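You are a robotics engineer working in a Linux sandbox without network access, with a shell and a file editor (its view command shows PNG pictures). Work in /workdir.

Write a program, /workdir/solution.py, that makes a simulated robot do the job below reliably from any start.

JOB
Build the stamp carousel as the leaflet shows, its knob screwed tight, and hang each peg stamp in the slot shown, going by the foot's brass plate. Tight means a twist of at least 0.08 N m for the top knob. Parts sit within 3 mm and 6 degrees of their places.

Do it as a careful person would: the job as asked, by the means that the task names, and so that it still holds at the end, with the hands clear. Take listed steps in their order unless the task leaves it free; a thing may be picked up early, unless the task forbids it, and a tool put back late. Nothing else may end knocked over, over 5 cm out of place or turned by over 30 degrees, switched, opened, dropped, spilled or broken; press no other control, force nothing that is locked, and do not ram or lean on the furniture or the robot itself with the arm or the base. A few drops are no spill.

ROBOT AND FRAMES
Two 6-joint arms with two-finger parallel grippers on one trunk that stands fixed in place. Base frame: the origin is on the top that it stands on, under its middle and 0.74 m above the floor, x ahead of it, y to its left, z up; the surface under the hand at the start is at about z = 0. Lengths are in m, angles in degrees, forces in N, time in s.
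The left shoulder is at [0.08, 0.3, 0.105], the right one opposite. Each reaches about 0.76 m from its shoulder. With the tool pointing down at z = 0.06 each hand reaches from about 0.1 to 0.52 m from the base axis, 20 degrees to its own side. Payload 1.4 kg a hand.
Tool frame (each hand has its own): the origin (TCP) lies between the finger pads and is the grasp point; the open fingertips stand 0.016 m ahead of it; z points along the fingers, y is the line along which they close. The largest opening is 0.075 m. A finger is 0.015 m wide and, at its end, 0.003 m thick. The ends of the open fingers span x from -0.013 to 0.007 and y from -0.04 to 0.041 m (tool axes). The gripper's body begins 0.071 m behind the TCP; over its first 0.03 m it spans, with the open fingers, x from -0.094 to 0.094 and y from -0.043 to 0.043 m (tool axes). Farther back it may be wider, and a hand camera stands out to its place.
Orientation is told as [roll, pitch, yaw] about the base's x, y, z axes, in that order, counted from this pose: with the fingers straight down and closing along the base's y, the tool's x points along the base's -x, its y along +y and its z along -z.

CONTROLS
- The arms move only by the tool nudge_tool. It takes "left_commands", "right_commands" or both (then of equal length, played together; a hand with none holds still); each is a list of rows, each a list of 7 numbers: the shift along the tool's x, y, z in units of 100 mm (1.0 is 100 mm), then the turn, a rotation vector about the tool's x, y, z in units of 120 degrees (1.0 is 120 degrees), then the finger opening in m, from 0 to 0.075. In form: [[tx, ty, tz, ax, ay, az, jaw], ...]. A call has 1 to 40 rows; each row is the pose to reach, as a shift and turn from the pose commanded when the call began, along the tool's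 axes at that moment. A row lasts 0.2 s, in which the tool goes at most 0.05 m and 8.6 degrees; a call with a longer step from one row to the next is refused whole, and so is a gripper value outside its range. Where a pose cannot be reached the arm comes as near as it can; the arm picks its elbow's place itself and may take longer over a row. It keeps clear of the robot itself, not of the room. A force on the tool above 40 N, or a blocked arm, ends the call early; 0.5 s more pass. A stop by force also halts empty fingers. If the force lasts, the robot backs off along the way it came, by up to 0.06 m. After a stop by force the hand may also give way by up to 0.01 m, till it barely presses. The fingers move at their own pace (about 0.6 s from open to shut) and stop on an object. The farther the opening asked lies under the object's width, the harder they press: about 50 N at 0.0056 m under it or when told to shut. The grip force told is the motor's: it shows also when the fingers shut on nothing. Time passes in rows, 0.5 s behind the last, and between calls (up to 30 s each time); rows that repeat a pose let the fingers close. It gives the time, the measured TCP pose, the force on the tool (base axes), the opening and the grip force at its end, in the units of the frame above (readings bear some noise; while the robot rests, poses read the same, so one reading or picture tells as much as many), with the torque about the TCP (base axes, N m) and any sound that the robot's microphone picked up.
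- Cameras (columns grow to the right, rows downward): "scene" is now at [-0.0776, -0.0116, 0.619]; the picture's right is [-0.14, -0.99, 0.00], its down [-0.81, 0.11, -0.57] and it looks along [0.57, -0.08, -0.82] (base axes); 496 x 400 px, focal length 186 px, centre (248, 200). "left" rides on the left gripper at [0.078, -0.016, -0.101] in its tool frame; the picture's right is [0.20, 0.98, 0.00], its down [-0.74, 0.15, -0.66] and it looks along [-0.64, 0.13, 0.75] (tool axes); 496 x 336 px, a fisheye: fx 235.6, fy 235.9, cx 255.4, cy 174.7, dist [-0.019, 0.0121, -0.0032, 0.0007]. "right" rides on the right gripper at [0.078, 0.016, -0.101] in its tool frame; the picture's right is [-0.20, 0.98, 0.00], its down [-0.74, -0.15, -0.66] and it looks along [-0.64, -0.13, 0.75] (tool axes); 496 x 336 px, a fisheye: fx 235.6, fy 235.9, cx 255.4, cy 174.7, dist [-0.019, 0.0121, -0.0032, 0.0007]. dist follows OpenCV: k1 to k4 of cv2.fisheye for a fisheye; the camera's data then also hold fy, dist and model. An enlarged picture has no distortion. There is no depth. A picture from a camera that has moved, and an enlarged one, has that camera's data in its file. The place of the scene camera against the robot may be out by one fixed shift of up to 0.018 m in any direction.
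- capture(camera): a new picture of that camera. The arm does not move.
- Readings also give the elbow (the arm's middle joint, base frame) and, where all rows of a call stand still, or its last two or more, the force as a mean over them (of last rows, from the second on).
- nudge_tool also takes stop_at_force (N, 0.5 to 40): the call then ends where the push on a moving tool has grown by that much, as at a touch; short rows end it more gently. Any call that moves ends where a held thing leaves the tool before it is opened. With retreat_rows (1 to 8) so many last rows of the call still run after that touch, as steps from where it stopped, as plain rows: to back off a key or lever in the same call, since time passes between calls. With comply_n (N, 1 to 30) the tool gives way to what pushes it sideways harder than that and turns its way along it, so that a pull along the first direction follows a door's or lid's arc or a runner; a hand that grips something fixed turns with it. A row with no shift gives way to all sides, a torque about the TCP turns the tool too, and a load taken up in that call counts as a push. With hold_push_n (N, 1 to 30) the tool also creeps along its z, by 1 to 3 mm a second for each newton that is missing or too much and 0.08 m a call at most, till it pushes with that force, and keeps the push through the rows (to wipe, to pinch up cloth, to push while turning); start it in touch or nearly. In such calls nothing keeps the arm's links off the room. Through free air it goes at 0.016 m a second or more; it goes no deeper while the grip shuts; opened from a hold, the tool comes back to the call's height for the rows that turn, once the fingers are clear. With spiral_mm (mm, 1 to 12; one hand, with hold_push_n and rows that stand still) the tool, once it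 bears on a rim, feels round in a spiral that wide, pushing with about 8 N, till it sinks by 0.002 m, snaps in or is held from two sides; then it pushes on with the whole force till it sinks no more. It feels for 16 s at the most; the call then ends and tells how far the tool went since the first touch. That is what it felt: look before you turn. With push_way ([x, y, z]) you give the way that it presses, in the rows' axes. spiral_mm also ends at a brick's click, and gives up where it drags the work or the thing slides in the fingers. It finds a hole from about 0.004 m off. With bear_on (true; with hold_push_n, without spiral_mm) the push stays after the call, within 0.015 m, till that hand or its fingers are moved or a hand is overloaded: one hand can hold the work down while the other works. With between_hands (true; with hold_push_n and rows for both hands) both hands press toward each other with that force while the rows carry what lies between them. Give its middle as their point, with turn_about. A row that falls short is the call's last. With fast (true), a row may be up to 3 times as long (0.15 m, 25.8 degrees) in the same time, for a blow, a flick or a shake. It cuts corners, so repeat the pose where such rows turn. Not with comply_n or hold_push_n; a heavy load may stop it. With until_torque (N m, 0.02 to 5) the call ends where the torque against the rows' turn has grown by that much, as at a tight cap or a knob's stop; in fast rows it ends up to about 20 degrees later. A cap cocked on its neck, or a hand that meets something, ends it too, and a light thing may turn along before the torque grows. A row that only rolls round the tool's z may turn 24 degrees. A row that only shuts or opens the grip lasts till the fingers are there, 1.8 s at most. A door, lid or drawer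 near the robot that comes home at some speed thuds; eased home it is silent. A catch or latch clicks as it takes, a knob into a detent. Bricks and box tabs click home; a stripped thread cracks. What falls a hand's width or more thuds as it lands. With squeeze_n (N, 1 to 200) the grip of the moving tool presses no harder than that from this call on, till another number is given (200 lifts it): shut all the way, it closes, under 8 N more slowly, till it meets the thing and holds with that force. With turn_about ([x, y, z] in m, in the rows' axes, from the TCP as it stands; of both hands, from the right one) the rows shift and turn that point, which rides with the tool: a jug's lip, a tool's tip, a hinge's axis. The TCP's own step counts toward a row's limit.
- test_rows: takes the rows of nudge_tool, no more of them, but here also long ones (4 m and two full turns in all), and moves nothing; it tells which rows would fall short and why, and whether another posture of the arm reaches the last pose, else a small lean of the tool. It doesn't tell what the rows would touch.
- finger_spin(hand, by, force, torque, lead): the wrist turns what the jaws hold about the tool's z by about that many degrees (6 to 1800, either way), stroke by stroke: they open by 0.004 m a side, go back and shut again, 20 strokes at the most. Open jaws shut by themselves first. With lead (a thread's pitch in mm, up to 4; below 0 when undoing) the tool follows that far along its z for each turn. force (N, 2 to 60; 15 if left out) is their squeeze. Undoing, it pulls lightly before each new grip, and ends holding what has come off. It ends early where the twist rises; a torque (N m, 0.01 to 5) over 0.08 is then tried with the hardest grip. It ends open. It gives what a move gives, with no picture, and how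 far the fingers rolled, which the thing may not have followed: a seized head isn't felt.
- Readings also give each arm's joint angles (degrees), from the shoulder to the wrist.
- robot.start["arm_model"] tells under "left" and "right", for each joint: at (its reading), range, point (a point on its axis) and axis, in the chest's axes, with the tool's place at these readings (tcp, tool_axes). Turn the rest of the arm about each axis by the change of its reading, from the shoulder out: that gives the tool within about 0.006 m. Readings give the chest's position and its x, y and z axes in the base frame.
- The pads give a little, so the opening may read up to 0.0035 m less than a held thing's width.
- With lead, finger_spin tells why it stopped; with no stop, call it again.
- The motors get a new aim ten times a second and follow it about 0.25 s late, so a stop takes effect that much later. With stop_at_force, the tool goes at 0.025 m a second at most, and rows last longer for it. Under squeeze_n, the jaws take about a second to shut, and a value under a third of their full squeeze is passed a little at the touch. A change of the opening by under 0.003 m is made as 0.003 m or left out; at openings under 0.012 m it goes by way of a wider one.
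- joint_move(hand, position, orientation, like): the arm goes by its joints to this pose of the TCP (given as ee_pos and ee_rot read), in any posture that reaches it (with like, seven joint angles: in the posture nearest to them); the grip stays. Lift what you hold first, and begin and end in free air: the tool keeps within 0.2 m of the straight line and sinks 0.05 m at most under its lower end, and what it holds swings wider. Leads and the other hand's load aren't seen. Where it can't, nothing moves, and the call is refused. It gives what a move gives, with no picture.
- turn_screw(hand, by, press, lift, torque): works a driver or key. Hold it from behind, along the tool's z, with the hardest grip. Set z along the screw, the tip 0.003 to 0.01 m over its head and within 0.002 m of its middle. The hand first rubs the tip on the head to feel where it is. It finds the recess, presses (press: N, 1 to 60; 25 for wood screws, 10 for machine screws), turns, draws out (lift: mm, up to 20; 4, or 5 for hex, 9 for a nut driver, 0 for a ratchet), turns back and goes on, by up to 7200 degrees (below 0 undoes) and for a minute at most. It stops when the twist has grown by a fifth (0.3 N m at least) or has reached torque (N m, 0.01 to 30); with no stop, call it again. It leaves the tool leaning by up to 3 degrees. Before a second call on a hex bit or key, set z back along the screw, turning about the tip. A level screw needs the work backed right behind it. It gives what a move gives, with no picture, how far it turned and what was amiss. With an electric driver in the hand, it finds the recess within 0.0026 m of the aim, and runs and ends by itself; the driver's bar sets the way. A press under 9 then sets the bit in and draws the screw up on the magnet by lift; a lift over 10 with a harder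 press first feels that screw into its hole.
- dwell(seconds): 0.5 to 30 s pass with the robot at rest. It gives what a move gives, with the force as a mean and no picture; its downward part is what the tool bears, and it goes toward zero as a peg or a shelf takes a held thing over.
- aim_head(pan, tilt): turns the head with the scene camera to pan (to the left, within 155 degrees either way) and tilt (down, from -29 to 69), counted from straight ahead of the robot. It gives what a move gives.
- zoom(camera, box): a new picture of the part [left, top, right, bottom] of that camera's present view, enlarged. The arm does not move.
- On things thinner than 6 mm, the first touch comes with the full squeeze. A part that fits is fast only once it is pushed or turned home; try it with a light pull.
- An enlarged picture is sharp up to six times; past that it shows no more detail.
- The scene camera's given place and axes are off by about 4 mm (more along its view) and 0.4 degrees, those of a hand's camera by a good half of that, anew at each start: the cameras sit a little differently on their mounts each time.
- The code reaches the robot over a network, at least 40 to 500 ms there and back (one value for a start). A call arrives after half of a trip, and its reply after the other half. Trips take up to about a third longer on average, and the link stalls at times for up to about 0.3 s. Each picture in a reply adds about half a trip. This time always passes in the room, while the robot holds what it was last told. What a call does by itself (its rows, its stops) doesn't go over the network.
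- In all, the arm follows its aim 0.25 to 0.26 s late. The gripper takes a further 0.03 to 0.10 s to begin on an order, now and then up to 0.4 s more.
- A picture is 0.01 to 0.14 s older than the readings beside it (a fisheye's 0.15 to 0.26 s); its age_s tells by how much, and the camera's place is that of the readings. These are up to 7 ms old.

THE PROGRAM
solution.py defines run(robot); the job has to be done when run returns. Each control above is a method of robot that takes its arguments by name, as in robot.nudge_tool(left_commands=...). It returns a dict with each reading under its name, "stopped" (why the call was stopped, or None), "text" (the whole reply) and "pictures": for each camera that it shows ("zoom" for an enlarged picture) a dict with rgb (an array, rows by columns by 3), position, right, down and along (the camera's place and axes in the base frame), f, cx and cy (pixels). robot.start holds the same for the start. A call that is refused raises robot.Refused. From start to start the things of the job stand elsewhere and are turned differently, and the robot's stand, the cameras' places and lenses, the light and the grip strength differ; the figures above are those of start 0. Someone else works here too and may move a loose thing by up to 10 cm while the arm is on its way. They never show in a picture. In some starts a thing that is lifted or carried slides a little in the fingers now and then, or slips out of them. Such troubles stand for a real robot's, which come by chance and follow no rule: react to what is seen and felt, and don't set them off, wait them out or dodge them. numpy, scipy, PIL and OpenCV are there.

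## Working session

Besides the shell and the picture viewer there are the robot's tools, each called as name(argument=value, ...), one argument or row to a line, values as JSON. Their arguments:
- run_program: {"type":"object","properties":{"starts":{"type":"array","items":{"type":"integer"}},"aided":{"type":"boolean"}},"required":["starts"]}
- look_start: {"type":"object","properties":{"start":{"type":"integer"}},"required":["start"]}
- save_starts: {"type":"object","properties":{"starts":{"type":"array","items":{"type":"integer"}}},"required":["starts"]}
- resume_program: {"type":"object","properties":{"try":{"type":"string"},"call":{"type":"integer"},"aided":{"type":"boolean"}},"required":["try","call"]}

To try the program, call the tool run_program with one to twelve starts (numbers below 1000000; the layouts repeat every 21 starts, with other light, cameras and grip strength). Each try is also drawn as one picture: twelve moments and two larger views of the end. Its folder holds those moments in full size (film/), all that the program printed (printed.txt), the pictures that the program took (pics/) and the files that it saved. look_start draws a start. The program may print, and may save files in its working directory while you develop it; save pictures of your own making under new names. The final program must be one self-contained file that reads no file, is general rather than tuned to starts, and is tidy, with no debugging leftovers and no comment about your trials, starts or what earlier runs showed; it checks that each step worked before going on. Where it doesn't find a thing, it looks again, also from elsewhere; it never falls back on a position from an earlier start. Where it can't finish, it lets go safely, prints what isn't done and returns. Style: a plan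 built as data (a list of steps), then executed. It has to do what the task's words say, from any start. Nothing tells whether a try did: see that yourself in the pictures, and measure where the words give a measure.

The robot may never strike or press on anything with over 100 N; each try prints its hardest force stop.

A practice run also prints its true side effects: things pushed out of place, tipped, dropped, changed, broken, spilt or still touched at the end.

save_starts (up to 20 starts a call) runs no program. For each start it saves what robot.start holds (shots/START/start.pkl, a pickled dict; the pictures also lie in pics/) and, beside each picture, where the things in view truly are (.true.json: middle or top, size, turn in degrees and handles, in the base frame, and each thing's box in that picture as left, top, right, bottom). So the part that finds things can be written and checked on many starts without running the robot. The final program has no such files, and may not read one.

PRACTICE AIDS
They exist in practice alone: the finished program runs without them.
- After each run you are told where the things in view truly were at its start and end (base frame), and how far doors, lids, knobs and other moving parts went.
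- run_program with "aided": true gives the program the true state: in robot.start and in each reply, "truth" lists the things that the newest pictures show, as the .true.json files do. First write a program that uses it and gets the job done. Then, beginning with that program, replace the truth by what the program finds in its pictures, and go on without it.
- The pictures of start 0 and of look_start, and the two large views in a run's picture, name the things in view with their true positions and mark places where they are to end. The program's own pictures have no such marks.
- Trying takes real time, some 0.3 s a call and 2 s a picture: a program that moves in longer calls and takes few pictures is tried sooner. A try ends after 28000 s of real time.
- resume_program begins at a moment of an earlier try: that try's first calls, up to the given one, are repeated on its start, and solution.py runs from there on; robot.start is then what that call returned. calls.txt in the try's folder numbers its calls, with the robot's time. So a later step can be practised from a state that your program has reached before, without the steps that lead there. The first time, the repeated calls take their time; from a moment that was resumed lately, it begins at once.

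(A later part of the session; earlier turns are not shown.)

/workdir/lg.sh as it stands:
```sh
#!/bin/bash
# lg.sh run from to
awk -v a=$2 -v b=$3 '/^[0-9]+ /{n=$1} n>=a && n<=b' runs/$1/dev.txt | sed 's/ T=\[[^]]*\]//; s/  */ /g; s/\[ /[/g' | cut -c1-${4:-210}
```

```bash
cd /workdir && cat src/m_work.py
```

```text
# ---------------------------------------------------------------- handling the parts

SQUEEZE = 25
SLOT_LIFT, THREAD_PITCH = 6.5 * MM, 1 * MM
# The twist at which a stroke of the knob ends, well over the 0.08 N m that count as tight.
TWIST = 0.15
# Doubt (mm, degrees) of a part's place in the fingers, and of a stamp's in its slot.
HELD, HUNG = (0.9, 0.4, 0.9, 0.8, 1.5, 0.8), (1.2, 1.2, 0.3, 1.5, 1.5, 0)


class Worker(Looker):
    """Takes and fits the parts. Each way of fitting has a second half that tells how the part sits, as `peer` does."""

    # -- taking and putting down

    def reach_round(self, part, grip, spin, opening):
        """Puts the open fingers round a part where it rests or is held out. Tells whether the part is there."""
        world, arm = self.world, grip.arm

        def goal(up):
            return grip.tool(world.pose(part), spin).shifted(up * (world.pose(part).axis if part.held else UP))

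        height = 0.03 if part.mounted else grip.hover if part.loose else HOVER
        self.hover(arm, goal(height), opening)
        arm.way_back = [goal(height)]
        self.glide(arm, goal(height - 0.006), goal(0.016))
        seen = self.peer(arm, part, world.pose(part)(part.middle * UP), 0.075)
        if part.loose and not seen:
            world.lose(part)
        if not part.known or seen is False:
            return False
        self.glide(arm, goal(0), pace=0.008)
        self.settle(arm, goal(0), 1.2 * MM)
        if part.kind == 'collar' and part.loose and grip.from_above:
            self.glide(arm, goal(-3 * MM), pace=0.003)
        return True

    def shut_on(self, part, grip):
        self.set_jaw(grip.arm, 0.0, squeeze_n=SQUEEZE)
        if abs(grip.arm.opening - grip.width + 1 * MM) > 3 * MM:
            if part.loose:
                self.world.lose(part)
            raise Trouble(f'{part.name} is not in the fingers')
        grip.arm.held_width = grip.arm.opening

    def grasp(self, part, grip, spin, opening):
        """Closes the fingers on a part, which centres it between them."""
        if not self.reach_round(part, grip, spin, opening):
            raise Trouble(f'{part.name} is not under the hand')
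        self.shut_on(part, grip)
        held = grip.arm.pose.inverse() @ self.world.pose(part) @ Pose(grip.pivot * UP)
        centred = Pose(held.p * [1, 0, 1], turn_onto(held.axis, held.axis * ([0, 1, 0] if grip.by_ends else [1, 0, 1])) @ held.R)
        self.world.put(part, grip.arm, centred @ Pose(-grip.pivot * UP), HELD, grip.pivot)

    def take(self, part, pick):
        """Takes a part off the table."""
        arm = pick.grip.arm
        self.grasp(part, pick.grip, pick.spin, pick.grip.wide)
        lifts = [0.003 * UP, pick.way_out + 0.003 * UP] * int(pick.way_out.any()) + [pick.way_out + HOVER * UP]
        arm.way_back = [arm.pose.shifted(lifts[-1])]
        self.glide(arm, *[arm.pose.shifted(lift) for lift in lifts])

    def grip_on(self, part):
        """The grip in which a part is held."""
        return Grip(part.parent, part, self.world.local(part).inverse(), part.parent.opening + 1 * MM)

    def grip_at(self, part, seat):
        """The easiest grip and turn for a part that is on its seat."""
        choice = choose_turn(seat, [grip_from_above(arm, part, tilt * DEG) for arm in self.arms for tilt in seat.tilts])
        if not choice:
            raise Trouble(f'{part.name} is out of reach')
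        return choice

    def watch_hold(self, part, point, sure):
        """Measures how the part sits in the fingers, and what lies round the point. Unless `sure`, an unclear sight will do."""
        world, arm = self.world, part.parent
        world.unsettle(part, 0.6, 0.05, 0.6, 0.2, 1, 0.2)
        if part.keyed:
            world.measure(world.capture(arm.name))
        seen = self.peer(arm, part, point)
        if seen or seen is None and not sure:
            return True
        world.unsettle(part, 4, 0.3, 4, 1, 10, 1)
        world.measure(world.capture(arm.name))
        return bool(self.peer(arm, part, point))

    def check_hold(self, part, point, sure=True):
        if not self.watch_hold(part, point, sure):
            raise Trouble(f'{part.name} is not seen in the fingers')

    def goal(self, part, parent, place, turn):
        """The tool's pose that brings the held part to a place on the parent."""
        return self.world.pose(parent) @ place @ Pose(R=rot_z(turn)) @ self.world.local(part).inverse()

    def let_go(self, grip, rise):
        """Opens the fingers and lifts the hand."""
        self.set_jaw(grip.arm, grip.ajar)
        grip.arm.way_back = [grip.arm.pose.shifted(rise * UP)]
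        self.back_out(grip.arm)

    def nudge_foot(self, amount):
        """Notes that a touch may have moved the foot by so many millimetres and degrees."""
        self.world.unsettle(self.world.foot, amount, amount, 0, 0, 0, amount)

    def off_seat(self, part, seat):
        return norm(self.world.local(part)(part.pivot * UP) - seat.home(part.pivot * UP))

    def put_down(self, part, seat, grip, turn):
        """Sets a part on the table."""
        world, arm = self.world, grip.arm

        def goal(up):
            return self.goal(part, None, seat.home.shifted(up * UP), turn)

        self.travel(arm, goal(FLIGHT_FLOOR))
        self.look(arm)
        self.watch_hold(part, world.pose(part)(part.middle * UP), True)
        arm.way_back = [goal(FLIGHT_FLOOR)]
        self.glide(arm, goal(0.01))
        self.glide(arm, goal(-2 * MM), pace=0.004)
        world.lay(part, seat.home @ Pose(R=rot_z(turn)), 2, 3)
        self.let_go(grip, grip.hover)
        self.look(arm)

    def pass_over(self, part, seat):
        """Passes a part that was picked up toppled to the other hand. Tells whether there was a way to."""
        world, held = self.world, self.grip_on(part)
        choice = OtherHand(world, part, seat).choose(held)
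        if choice:
            pose, grip, spin = choice
            self.park(grip.arm)
            self.travel(held.arm, held.tool(pose, 0))
            self.watch_hold(part, world.pose(part)(part.middle * UP), True)
            world.unsettle(part, 1.5, 1.5, 1.5, 1, 1, 1)
            self.grasp(part, grip, spin, grip.wide)
            world.unsettle(part, 1, 0, 1, 1, 2, 1)
            self.set_jaw(held.arm, held.ajar)
            self.back_out(grip.arm)
            self.park(held.arm)
        return bool(choice)

    # -- the spindle

    def bring_to_spindle(self, part, turn):
        """Brings a part just over the spindle's top."""
        self.travel(part.parent, self.goal(part, self.world.foot, Pose((SPINDLE_TOP + 0.016) * UP), turn))
        self.look(part.parent)
        self.check_hold(part, self.world.pose(self.world.foot)((SPINDLE_TOP + 0.004) * UP))
        self.glide(part.parent, self.goal(part, self.world.foot, Pose((SPINDLE_TOP + 0.005) * UP), turn))

    def lower_on_spindle(self, part, turn, start, end, slack, pace):
        """Lines a part up with the spindle at one height and lowers it toward another, till it stays behind by less than `slack`."""
        world, arm = self.world, part.parent

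        def goal(height):
            return self.goal(part, world.foot, Pose(height * UP), turn)

        for _ in range(4):
            arm.way_back = [goal(SPINDLE_TOP + 0.016)]
            self.nudge_foot(0.2)
            self.check_hold(part, world.pose(world.foot)((start + 0.004) * UP), sure=False)
            self.settle(arm, goal(start), vec(0.6, 0.6, 2) * MM)
            if self.glide(arm, goal(end), pace=pace) < slack:
                return
            self.glide(arm, goal(start))
        raise Trouble(f'{part.name} does not go onto the spindle')

    def thread(self, part, seat, grip, turn):
        """Slides a collar, sleeve or wheel down the spindle."""
        world, arm, lowest = self.world, grip.arm, seat.lowest(grip)
        self.bring_to_spindle(part, turn)
        stages = np.maximum(SPINDLE_TOP + vec(5, -7, -22) * MM, lowest)
        for start, end in zip(stages, stages[1:]):
            self.lower_on_spindle(part, turn, start, end, 3 * MM, 0.004)
        if lowest < stages[-1] - 4 * MM and self.glide(arm, self.goal(part, world.foot, Pose(lowest * UP), turn), pace=0.008) > 4 * MM:
            raise Trouble(f'{part.name} sticks on the spindle')
        self.nudge_foot(0.6)
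        world.put(part, world.foot, seat.home, (0.5, 0.5, 1, 0.5, 0.5, 3) if part.keyed else (0.3, 0.3, 1, 0.3, 0.3, 0))
        self.let_go(grip, max(0.02, SPINDLE_TOP + 0.03 - arm.pose.p[2]))

    def confirm_threaded(self, part, seat, arm):
        self.world.measure(self.world.capture(arm.name))
        seen = self.peer(arm, part, self.world.pose(part)(part.middle * UP))
        return seen and bool(self.world.local(part).p[2] < seat.height + 2.8 * MM)

    # -- the slots

    def check_slot(self, part, seat, sure):
        self.world.unsettle(seat.parent, 0.1, 0.1, 0, 0.2, 0.2, 0.3)
        self.check_hold(part, self.world.pose(part)((seat.neck - 0.006) * UP), sure)

    def hang(self, part, seat, grip, turn):
        """Slides a stamp into its slot and lets it down on its head."""
        arm, mouth = grip.arm, seat.rim + 3 * MM

        def goal(out, up=SLOT_LIFT):
            return self.goal(part, seat.parent, seat.at(out, up), turn)

        self.travel(arm, goal(seat.entry, HOVER))
        self.look(arm)
        self.check_slot(part, seat, sure=True)
        arm.way_back = [goal(seat.entry, HOVER)]
        self.glide(arm, goal(seat.entry, HOVER - 0.006), goal(seat.entry), goal(mouth))
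        for _ in range(4):
            arm.way_back = [goal(seat.entry), goal(seat.entry, HOVER)]
            self.check_slot(part, seat, sure=False)
            self.settle(arm, goal(mouth), vec(2, 0.55, 2.5) * MM, seat.axes)
            if self.glide(arm, goal(seat.rim - 8 * MM), pace=0.004) < 3 * MM:
                return self.lodge(part, seat, grip, turn)
            self.glide(arm, goal(mouth))
        raise Trouble(f'{part.name} does not go into its slot')

    def lodge(self, part, seat, grip, turn):
        """Takes a stamp along its slot till it meets the end, turns the wheel square to the foot with it, and leaves it hanging."""
        world, arm, wheel = self.world, grip.arm, seat.parent

        def goal(out, up=4.5 * MM):
            return self.goal(part, wheel, seat.at(out, up), turn)

        arm.way_back = [goal(seat.entry, SLOT_LIFT), goal(seat.entry, HOVER)]
        for beyond in vec(4.5, 8.5, 12.5) * MM:
            self.glide(arm, goal(-beyond), pace=0.004)
            end = (arm.pose.p - goal(0).p) @ seat.axes[:, 0]
            if end + beyond > 2.3 * MM:
                break
        if end > 6 * MM:
            raise Trouble(f'{part.name} sticks in its slot')
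        wheel.rest = Pose(R=rot_z(-np.clip(azimuth(world.local(wheel).R[:, 0]), -4 * DEG, 4 * DEG))) @ wheel.rest
        self.glide(arm, goal(end, 0.3 * MM), pace=0.003)
        self.nudge_foot(0.4)
        world.unsettle(wheel, 0.2, 0.2, 0, 0.8, 0.8, 1.5)
        world.put(part, wheel, seat.home, HUNG, seat.neck)
        self.let_go(grip, HOVER)

    def confirm_hung(self, part, seat, arm):
        """Looks how the stamp hangs, and takes it to the slot's end if it hangs short of that."""
        world = self.world
        sighting = world.zoom(arm.name, world.pose(part)(seat.neck * UP), 0.085)
        seen = world.measure(sighting).get(part.name)
        for out in vec(5, 10, 15) * MM:
            if not seen:
                with world.supposing():
                    world.put(part, seat.parent, seat.at(out, 0), HUNG, seat.neck)
                    tally, pose = world.fit_alone(sighting, part)
                if tally.likeness > 0.7 and tally.found > 15:
                    world.put(part, seat.parent, pose, HUNG, seat.neck)
                    seen = True
        if not seen or self.off_seat(part, seat) < 2 * MM:
            return seen
        grip, turn = self.grip_at(part, seat)
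        self.grasp(part, grip, turn, grip.ajar)
        self.glide(grip.arm, grip.arm.pose.shifted(4 * MM * UP), pace=0.003)
        self.lodge(part, seat, grip, 0.0)
        return None

    # -- the knob

    def twist(self, grip, pose, turn, by, pace=0.012):
        """Turns the gripped knob clockwise. Tells whether the twist rose to its limit."""
        aims = self.aims_along(grip.arm, [grip.arc(pose, turn, turn - by)], pace)
        stopped = self.play(grip.arm, aims, until_torque=TWIST)
        if stopped and 'torque' not in stopped:
            raise Trouble(stopped)
        return bool(stopped)

    def depth_on_stud(self, part):
        """How far the held knob has sunk over the stud's tip."""
        self.check_hold(part, self.world.pose(part).p, sure=False)
        place = (self.world.pose(self.world.foot).inverse() @ self.world.pose(part)).p
        if place[2] > SPINDLE_TOP - 0.8 * MM or norm(place[:2]) > 3.5 * MM:
            raise Trouble('the knob has missed the stud')
        return SPINDLE_TOP - place[2]

    def start_knob(self, part, seat, grip, turn):
        """Sets the knob on the stud and turns it to and fro under a light push, till a stroke forward leaves it well sunk."""
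        world, pressed = self.world, SPINDLE_TOP - 7.5 * MM
        self.bring_to_spindle(part, turn)
        self.lower_on_spindle(part, turn, SPINDLE_TOP + 4 * MM, pressed, 7 * MM, 0.002)
        self.depth_on_stud(part)
        grip.arm.way_back.insert(0, grip.arm.pose)
        for aside in [0 * UP] + [2 * MM * level(angle) for angle in SPINS[::9]]:
            grip, axis = self.grip_on(part), world.pose(world.foot).shifted(pressed * UP + aside)
            if aside.any():
                self.follow(grip.arm, [grip.arc(axis, turn - STROKE, turn)], pace=0.012)
            self.twist(grip, axis, turn, STROKE)
            self.nudge_foot(0.3)
            depth = self.depth_on_stud(part)
            if depth > 2.3 * MM:
                world.put(part, world.foot, Pose((SPINDLE_TOP - depth) * UP), (0.2, 0.2, 1, 0, 0, 0))
                return self.let_go(grip, 0.03)
        raise Trouble('the knob does not sink onto the stud')

    def tighten(self, part, seat, arm):
        """Screws the knob down stroke by stroke, till it is on its seat and a second, slow stroke meets the twist too."""
        world, stops, snug = self.world, 0, False
        grip, turn = self.grip_at(part, seat)
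        if not self.reach_round(part, grip, turn, grip.wide):
            return False
        for count in range(45):
            self.shut_on(part, grip)
            push = 4 * MM if world.local(part).p[2] > SPINDLE_TOP - 4.2 * MM else 1 * MM
            stopped = self.twist(grip, world.pose(part).shifted(-push * UP), turn, *((20 * DEG, 0.003) if snug else (STROKE,)))
            self.nudge_foot(1.5 if stopped else 0.3)
            if stopped and snug:
                self.let_go(grip, 0.03)
                return True
            self.set_jaw(grip.arm, grip.wide)
            self.follow(grip.arm, [grip.arc(world.pose(part), grip.spin_on(world.pose(part)), turn)])
            if not stopped and not snug:
                part.rest = part.rest.shifted(-THREAD_PITCH * STROKE / (2 * np.pi) * UP)
            if stopped or count % 3 == 2:
                world.unsettle(part, 0, 0, 0.7, 0, 0, 0)
                if self.peer(grip.arm, part, world.pose(part).p) is False:
                    return False
            snug, stops = stopped and self.off_seat(part, seat) < 2.7 * MM, stops + stopped
            if stops > 4:
                break
        raise Trouble('the knob does not come tight on its seat')
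```

```bash
cd /workdir && cat src/n_plan.py; cat dev.py
```

```text
# ---------------------------------------------------------------- the plan

# The ways of fitting a part: its kind of seat, the skill that fits it, and the skill that finishes and confirms it.
THREADING = SpindleSeat, Worker.thread, Worker.confirm_threaded
HANGING = SlotSeat, Worker.hang, Worker.confirm_hung
SCREWING = StudSeat, Worker.start_knob, Worker.tighten


class Job:
    """Any one of these parts is to go to a seat."""

    def __init__(self, name, choices, way, *place):
        self.name, self.choices, self.place = name, choices, place
        self.seat_kind, self.fit, self.finish = way
        self.part, self.looks, self.misses, self.done = None, 0, 0, False

    def seat(self, world, part):
        return self.seat_kind(world, part, *self.place)


def make_plan():
    """The leaflet's steps in their order. The jobs within one step may go in any order."""
    collars, sleeves = ('collar1', 'collar2'), ('sleeve1', 'sleeve2')
    return [
        [Job('the lower collar', collars, THREADING, 12 * MM)],
        [Job('the lower sleeve', sleeves, THREADING, 20 * MM)],
        [Job('the large wheel', ['lwheel'], THREADING, 56 * MM)],
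        [Job(f'the large {colour} stamp', [colour], HANGING, 'lwheel', slot) for slot, colour in enumerate(LARGE)],
        [Job('the upper sleeve', sleeves, THREADING, 74 * MM)],
        [Job('the small wheel', ['swheel'], THREADING, 110 * MM)],
        [Job(f'the small {colour} stamp', [colour], HANGING, 'swheel', slot) for slot, colour in enumerate(SMALL)],
        [Job('the upper collar', collars, THREADING, 128 * MM)],
        [Job('the knob', ['knob'], SCREWING, 136 * MM)],
    ]


class Builder(Worker):
    """Carries out the plan."""
    ATTEMPTS = 8

    def part_for(self, job):
        """The job's part: the one on its seat or in a hand, else the one on the table that is nearest to the foot."""
        if job.part and job.part.mounted and job.part.known:
            return job.part
        parts = [part for part in map(self.world.parts.get, job.choices) if part.known and not part.mounted]
        if not parts or not self.world.foot.known:
            raise Trouble('a part is not found')
        return min(parts, key=lambda part: (not part.held, self.from_foot(part)))

    def from_foot(self, part):
        return norm(self.world.pose(part).p - self.world.pose(self.world.foot).p)

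    def in_order(self, jobs):
        """The jobs that are not done, one by one: next is that whose part is nearest to the foot, of those whose seat is free."""
        def rank(job):
            try:
                part = self.part_for(job)
            except Trouble:
                return 2, 0
            return bool(job.seat(self.world, part).blockers()), self.from_foot(part)

        waiting = [job for job in jobs if not job.done]
        while waiting:
            yield waiting.pop(waiting.index(min(waiting, key=rank)))

    def spare_seats(self, part):
        """Places on the table for a part, each with its arm. It stays the way up that it is; a lying one is laid across."""
        world, pose = self.world, self.world.pose(part)
        slope = -pose.axis @ part.parent.pose.axis if part.held else pose.axis[2]
        rest = Pose() if slope > 0.7 else on_its_side(part) if slope > -0.75 else on_its_head(part)
        for arm in [part.parent] if part.held else sorted(self.arms, key=lambda arm: norm(arm.shoulder - pose.p)):
            for place in spare_places(world, part, arm):
                for across in vec(80, -80)[:1 + (abs(rest.axis[2]) < 0.5)] * DEG:
                    yield arm, TableSeat(Space(world, [part]), Pose(place, rot_z(azimuth(place - arm.shoulder) + across)) @ rest)

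    def set_aside(self, part):
        """Moves a part, or puts a held one down, to a roomy place."""
        for arm, seat in list(self.spare_seats(part)):
            if not part.held:
                pick = choose_pick(self.world, part, seat, [arm])
                if not pick:
                    continue
                self.take(part, pick)
            choice = choose_turn(seat, [self.grip_on(part)])
            if choice:
                return self.put_down(part, seat, *choice)
        raise Trouble(f'there is no way to set {part.name} aside')

    def empty_hands(self, but=None):
        for part in filter(None, map(self.load, self.arms)):
            if part is not but:
                self.set_aside(part)

    def make_room(self, plan):
        """Goes through the plan in thought, and sets aside the parts that the growing carousel would shut in."""
        world, shut_in = self.world, []
        self.empty_hands()
        with world.supposing():
            for job in (job for step in plan for job in self.in_order(step)):
                part = self.part_for(job)
                seat = job.seat(world, part)
                if world.parts['lwheel'].mounted and self.from_foot(part) < 0.18:
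                    pick = choose_pick(world, part, seat, self.arms)
                    if not pick or pick.crowding > 8:
                        shut_in.append(part)
                world.put(part, seat.parent, seat.home, np.zeros(6))
        for part in shut_in:
            self.set_aside(part)

    def pick_for(self, job, part):
        world, seat = self.world, job.seat(self.world, part)
        return choose_pick(world, part, seat if upright(world.pose(part)) else OtherHand(world, part, seat), self.arms)

    def fetch(self, job, part):
        """Frees the job's seat and takes its part."""
        world = self.world
        while job.seat(world, part).blockers():
            self.set_aside(job.seat(world, part).blockers()[0])
        if part.name == 'lwheel' or part.last_place is not None and not part.keyed and part not in self.steady:
            self.examine(part)
        pick = self.pick_for(job, part)
        if not pick:
            self.set_aside(part)
            raise Trouble(f'{part.name} was hard to reach')
        self.take(part, pick)

    def mount(self, job, part):
        """Brings the job's part to its seat. Returns the arm that did it."""
        if part.held and job.misses >= 2:
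            self.set_aside(part)
            part.last_place = self.world.pose(part).p
        if not part.held:
            job.misses = 0
            self.fetch(job, part)
        seat = job.seat(self.world, part)
        ready = not seat.blockers() and (self.grip_on(part).from_above or self.pass_over(part, seat))
        choice = ready and choose_turn(seat, [self.grip_on(part)])
        if not choice:
            self.set_aside(part)
            raise Trouble(f'{part.name} needs another grip')
        job.part, job.looks, job.misses = part, 0, job.misses + 1
        job.fit(self, part, seat, *choice)
        return choice[0].arm

    def revisit(self, job, part):
        """Brings a hand over a part that is on its seat. Returns that arm."""
        seat = job.seat(self.world, part)
        grip, turn = self.grip_at(part, seat)
        self.hover(grip.arm, grip.tool(seat.over, turn), grip.ajar)
        return grip.arm

    def attempt(self, job):
        """Fits the job's part and makes sure of it. A part that went home by feel, and that two looks do not refute, counts."""
        world, part = self.world, self.part_for(job)
        self.empty_hands(but=part)
        arm = self.revisit(job, part) if part.mounted else self.mount(job, part)
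        seat = job.seat(world, part)
        seen, job.looks = job.finish(self, part, seat, arm), job.looks + 1
        if seen is False:
            if not part.keyed:
                self.seek_fallen(part)
            raise Trouble(f'{part.name} is not seen on its seat')
        if seen is None and job.looks < 2:
            raise Trouble(f'{part.name} needs a second look')
        job.done = True

    def seek_fallen(self, part):
        """Looks on the table for a part that was not seen on its seat. If it is not there, the seat has to be looked at again."""
        place = part.parent, self.world.local(part), HUNG, part.pivot
        self.world.lose(part)
        try:
            self.recover()
        finally:
            if not part.known:
                self.world.put(part, *place)

    def recover(self):
        """Brings the hands into free air and looks for missing parts."""
        for arm in self.arms:
            self.back_out(arm)
        if self.world.unknown():
            self.survey()

    def persist(self, name, action, *arguments):
        """Tries an action till it works or the attempts are used up, shunning the poses at which it went wrong."""
        self.steady = set()
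        for arm in self.arms:
            arm.target, arm.mishaps = None, []
        for attempt in range(self.ATTEMPTS):
            try:
                if attempt:
                    self.recover()
                return action(*arguments)
            except Trouble as trouble:
                print(f'{name}: {trouble}')
                for arm in self.arms:
                    arm.target, arm.mishaps = None, arm.mishaps + [arm.target] * bool(arm.target)

    def inspect(self, jobs):
        """Looks at the carousel from the head, and reopens the jobs whose stamps seem to have left their seats."""
        world = self.world
        self.park_both()
        seen = world.measure(world.zoom('scene', world.pose(world.foot)(SPINDLE_TOP / 2 * UP), 0.22))
        for job in jobs:
            if job.done and job.seat_kind is SlotSeat and (seen.get(job.part.name) is False or self.off_seat(job.part, job.seat(world, job.part)) > 2.5 * MM):
                job.done = False

    def complete(self, jobs):
        """Works through the jobs, inspects them and mends what is amiss. Tells whether all are done."""
        for job in self.in_order(jobs):
            self.persist(job.name, self.attempt, job)
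        if len(jobs) > 1:
            self.persist('the inspection', self.inspect, jobs)
            for job in self.in_order(jobs):
                self.persist(job.name, self.attempt, job)
        return all(job.done for job in jobs)

    def wind_up(self):
        self.recover()
        self.empty_hands()
        self.park_both()

    def build(self, plan):
        jobs = [job for step in plan for job in step]
        self.persist('finding the parts', self.get_ready)
        self.persist('making room', self.make_room, plan)
        for step in plan + [jobs]:
            if not self.complete(step):
                break
        self.persist('clearing the hands', self.wind_up)
        undone = [job.name for job in jobs if not job.done]
        print('Not done: ' + ', '.join(undone) if undone else 'The carousel is built.')


def run(robot):
    Builder(World(robot)).build(make_plan())

# ======== dev helpers
import pickle, time, os, traceback
class Logged:
    def __init__(s, robot):
        s.robot=robot; s.start=robot.start; s.Refused=robot.Refused; s.log=[]; s.n=0
    def __getattr__(s, name):
        f=getattr(s.robot,name)
        def g(**kw):
            t=time.time(); s.n+=1
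            r=f(**kw)
            k={a:b for a,b in r.items() if a not in('pictures',)}
            k['pictures']={c:{a:b for a,b in p.items() if a!='rgb'} for c,p in r.get('pictures',{}).items()}
            s.log.append((name,kw,k,time.time()-t))
            return r
        return g
    def save(s): pickle.dump(s.log,open('log.pkl','wb'))
OFFLINE=os.path.basename(os.getcwd())=='workdir'; SNAP=True
_LOG=open('/dev/null' if OFFLINE else 'dev.txt','w')
def note(*a): print(*a,file=_LOG,flush=True)
np.set_printoptions(precision=1,suppress=True,linewidth=200)
_U=np.repeat([1e3,57.3],3)
def _overlay(w,s):
    view=s.view; im=(255*(view.rgb[:,:,::-1]/255.)**0.7).astype('u1'); x=w.belief.x
    for o in outlines(view,w.camera(s.camera,view,x)[0],{k:b[:2] for k,b in w.bodies(s.camera,x).items()}):
        if o.piece.material=='robot' or o.piece.kind=='rim': continue
        for p in o.uv[o.free]: cv2.circle(im,tuple(np.round(p*8).astype(int)),5,(0,255,0),-1,cv2.LINE_AA,3)
    return im
_measure=World.measure
def _m(w,s,*a,**k):
    if k.get('aligned') or OFFLINE: return _measure(w,s,*a,**k)
    os.makedirs('m',exist_ok=True); n=w.robot.n
    if SNAP: st=state_of(w); st['P']=st['P']; st['camera']=s.camera; st['names']=a[0] if a else None; pickle.dump(st,open(f'm/{n:04d}.pkl','wb'))
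    before=w.frames(w.belief.x); v=_measure(w,s,*a,**k); after=w.frames(w.belief.x)
    cv2.imwrite(f'm/{n:04d}.jpg',_overlay(w,s))
    t=f'{n} see {s.camera} {"zoom" if s.view.dist is None else "full"} n={sum(x.found for x in w.tallies.values()):.0f} low='+','.join(f'{k}:{x.share:.2f}/{x.count:.0f}'+'!'*(v.get(k)==False) for k,x in w.tallies.items() if x.share<0.65 and x.count>6)
    for a in w.arms.values():
        if a.name==s.camera: t+=f' dtool={before[a][0].twist_to(after[a][0])*_U}'
    for p in w.parts.values():
        if p.known and isinstance(p.parent,Arm):
            L=w.local(p); F=w.pose(w.foot).inverse()@w.pose(p); sp=w.tallies.get(p.name,Tally()); sp=sp.share,sp.count
            t+=f' held {p.name} {sp[0]:.2f}/{sp[1]:.0f} off={w.belief.x[w.belief.at[p.name]]*_U} onfoot={F.p*1e3} lean={F.axis[:2]*57.3}'+(f' yaw={azimuth(F.R[:,0])/DEG:.1f}' if p.keyed else '')
    note(t); return v
World.measure=_m
_play=Mover.play
def _r(m,arm,aims,**k):
    def log(stopped):
        r=[e for e in m.world.robot.log[-2:] if e[0]=='nudge_tool'][-1][2]
        note(f"{m.world.robot.n} move {arm.name} {len(aims)} t={r['clock']} at={arm.pose.p*1e3} miss={arm.reading.twist_to(aims[-1])*_U} w={arm.opening*1e3:.1f} F={r[arm.name+'_wrist_force']} T={r[arm.name+'_torque']}",r['stopped'] or '',r.get('sound') or r.get('sounds') or [l for l in r['text'].split('\n') if 'sound' in l or 'hear' in l] or '')
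    try: r=_play(m,arm,aims,**k)
    except Trouble: log(None); raise
    log(r); return r
Mover.play=_r
_print=print
def print(*a,**k):
    if 'file' not in k and not OFFLINE: note('PRINT',*a)
    _print(*a,**k)
_take=Worker.take
def _t(k,part,pick):
    note('=====',part.name,pick.grip.arm.name,'tilt %.0f spin %.0f cost %.1f/%.1f'%(pick.grip.tilt/DEG*np.sign(pick.grip.on_part.axis[0]),pick.spin/DEG,pick.cost,pick.crowding),'at',k.world.pose(part).p*1e3,'out',pick.way_out*1e3); return _take(k,part,pick)
Worker.take=_t
_find=Finder.find; _best=Finder.best
def _b(f,part,rests):
    r=_best(f,part,rests); f.scores[part.name]=max(f.scores.get(part.name,0),r[0]); return r
def _f(f,parts):
    parts=list(parts); f.scores={}; _find(f,parts); w=f.world
    note('find',f.sighting.camera,' '.join(f"{p.name}:{f.scores[p.name]:.2f}"+(f'@{w.pose(p).p*1e3}{w.pose(p).axis}' if p.known and p.last_place is not None else '') for p in parts))
Finder.find=_f; Finder.best=_b
_do=Builder.persist
def _d(k,name,action,*args):
    t=time.time(); c=time.process_time(); n=k.world.robot.n; _do(k,name,action,*args); w=k.world
    job=args[0] if args and isinstance(args[0],Job) else None
    use='calls %d real %.0f cpu %.0f'%(w.robot.n-n,time.time()-t,time.process_time()-c)
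    if job and job.done:
        L=w.local(job.part); home=job.seat(w,job.part).home; v=Pose(job.part.pivot*UP); d=(home@v).inverse()@L@v
        W=w.parts['swheel' if w.parts['swheel'].mounted else 'lwheel']
        note('DONE',job.name,'off',d.p*1e3,rotvec(d.R)/DEG,'wheel',rotvec(w.local(W).R)/DEG if W.mounted else '',use)
    else: note('FAILED' if job else 'END',name,use)
    checkpoint(k,name)
Builder.persist=_d
_glide=Mover.glide
PLAN=make_plan()
def _pp(p): return p.p,p.R
def state_of(w,worker=None):
    return dict(x=w.belief.x.copy(),P=w.belief.P.astype('f8' if worker else 'f4'),white=w.white,fence=w.fence,n=w.robot.n,
        views={k:dict(v.__dict__,rgb=None,stated=(v.stated.p,v.stated.R)) for k,v in w.full_view.items()},
        parts={k:(p.parent.name if p.parent else None,(p.rest.p,p.rest.R) if p.rest is not None else None) for k,p in w.parts.items()},
        extra={k:{a:b for a,b in p.__dict__.items() if isinstance(b,(bool,int,float,str)) or a=='last_place'} for k,p in w.parts.items()},
        readings={k:(a.reading.p,a.reading.R,a.joints,a.opening) for k,a in w.arms.items()},
        commands={k:(_pp(a.command),a.droop.copy(),[_pp(p) for p in a.way_back]) for k,a in w.arms.items()},
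        jobs={j.name:j.part.name for s in PLAN for j in s if j.part},done={j.name:j.done for s in PLAN for j in s},
        arms={k:(a.lag,a.base_angle,a.mount.p,a.mount.R,a.jaw) for k,a in w.arms.items()})
def set_state(w,st,wk=None):
    w.belief.x,w.belief.P,w.white,w.fence=st['x'].copy(),st['P'].astype(float),st['white'],st['fence']
    for k,d in st['views'].items(): v=View.__new__(View); v.__dict__=dict(d,stated=Pose(*d['stated'])); w.full_view[k]=v
    for k,(par,rest) in st['parts'].items():
        p=w.parts[k]; p.parent=w.arms.get(par) or w.parts.get(par); p.rest=rest and Pose(*rest); p.__dict__.update(st.get('extra',{}).get(k,{}))
    for k,(lag,b,p,R,j) in st['arms'].items():
        a=w.arms[k]; a.lag,a.base_angle,a.mount,a.jaw=lag,b,Pose(p,R),j
        if 'readings' in st: r=st['readings'][k]; a.reading,a.joints,a.opening=Pose(r[0],r[1]),r[2],r[3]
        a.mishaps=[]; a.held_width=a.opening
        if 'commands' in st: c=st['commands'][k]; a.command,a.droop,a.way_back=Pose(*c[0]),c[1].copy(),[Pose(*p) for p in c[2]]
    for s in PLAN:
        for j in s: j.part=w.parts.get(st.get('jobs',{}).get(j.name)); j.done=st.get('done',{}).get(j.name,bool(j.part and j.part.mounted)); j.looks=0
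def checkpoint(worker,label):
    w=worker.world; w.call('dwell',seconds=0.5)
    pickle.dump(state_of(w,worker),open(f'ck{w.robot.n}.pkl','wb')); note('CHECKPOINT',w.robot.n,label); w.robot.save()
def restore(robot,run,n):
    st=pickle.load(open(f'/workdir/runs/{run}/ck{n}.pkl','rb')); first=robot.start
    robot.start=pickle.load(open(f'/workdir/runs/{run}/start.pkl','rb')); pickle.dump(robot.start,open('start.pkl','wb'))
    open('first.txt','w').write(str(n)); w=World(robot); robot.n=n; wk=Builder(w); set_state(w,st,wk)
    return wk
def begin(robot):
    pickle.dump(dict(robot.start),open('start.pkl','wb')); return Builder(World(robot))
START=int(os.getcwd().split('start')[-1]) if 'start' in os.path.basename(os.getcwd()) else -1
def tb(): return 'CRASH '+'\n'.join(l[:150] for l in traceback.format_exc().split('\n') if not set(l.strip())<=set('~^'))
def run(robot):
    robot=Logged(robot)
    try: begin(robot).build(PLAN)
    except Exception: note(tb()); _print('CRASH')
    finally: robot.save()
def go_on(k):
    jobs=[j for s in PLAN for j in s]
    for step in PLAN+[jobs]:
        if not all(j.done for j in step) or step is jobs:
            if not k.complete(step): break
    k.persist('clearing the hands',k.wind_up); print([j.name for j in jobs if not j.done])
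```

```bash
cd /workdir && grep CHECKPOINT runs/028_start33/dev.txt | tail -12; cat exp13.py; ./lg.sh 028_start33 540 640 220 | head -70
```

```text
CHECKPOINT 259 the large pink stamp
CHECKPOINT 280 the large yellow stamp
CHECKPOINT 283 the inspection
CHECKPOINT 305 the upper sleeve
CHECKPOINT 330 the small wheel
CHECKPOINT 481 the small white stamp
CHECKPOINT 502 the small black stamp
CHECKPOINT 521 the small brown stamp
CHECKPOINT 541 the small grey stamp
CHECKPOINT 544 the inspection
CHECKPOINT 548 the small white stamp
CHECKPOINT 550 clearing the hands
def run(robot):
    robot=Logged(robot)
    try:
        k=restore(robot,'020_start1',489)
        k.ATTEMPTS=4
        k.world.lose(k.world.parts['knob']); k.survey()
        go_on(k)
    except Exception: note(tb())
    finally: robot.save()
540 see right zoom n=319 low=brown:0.51/12 dtool=[0.6 -0.7 -0.4 -0.1 -0.1 -0.1]
DONE the small grey stamp off [-0.5 -0.9 -0. ] [0.3 -1.2 0. ] wheel [-0.1 -0. 0.4] calls 19 real 35 cpu 1
CHECKPOINT 541 the small grey stamp
542 move right 17 t=1212.5 at=[220.1 -360.8 252.4] miss=[-0.8 1.6 -1.8 0.3 -0.1 0.3] w=25.6 F=[0.7, 0.4, 0.2] 
543 see scene zoom n=413 low=foot:0.56/16
END the inspection calls 2 real 3 cpu 0
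CHECKPOINT 544 the inspection
545 move right 17 t=1219.2 at=[339.2 -79. 84. ] miss=[0.4 -0.1 0.3 -0.2 -0.2 0.1] w=75.0 F=[-1.2, 0.9, -0.5] 
546 see right full n=158 low= dtool=[0.3 -0.3 0.3 -0.1 -0.1 -0.1]
find right white:0.73@[316.9 -85.2 10.6][1. 0.3 -0.1]
PRINT the small white stamp: there is no way to set white aside
PRINT the small white stamp: there is no way to set white aside
PRINT the small white stamp: there is no way to set white aside
PRINT the small white stamp: there is no way to set white aside
PRINT the small white stamp: there is no way to set white aside
PRINT the small white stamp: there is no way to set white aside
PRINT the small white stamp: there is no way to set white aside
PRINT the small white stamp: there is no way to set white aside
FAILED the small white stamp calls 3 real 9 cpu 5
CHECKPOINT 548 the small white stamp
549 move right 17 t=1231.0 at=[219.5 -359.2 251.9] miss=[0.2 -0.5 -2.1 -0. -0. -0.3] w=75.0 F=[-0.6, 0.9, -1.3] 
END clearing the hands calls 1 real 2 cpu 0
CHECKPOINT 550 clearing the hands
PRINT Not done: the small white stamp, the upper collar, the knob
```

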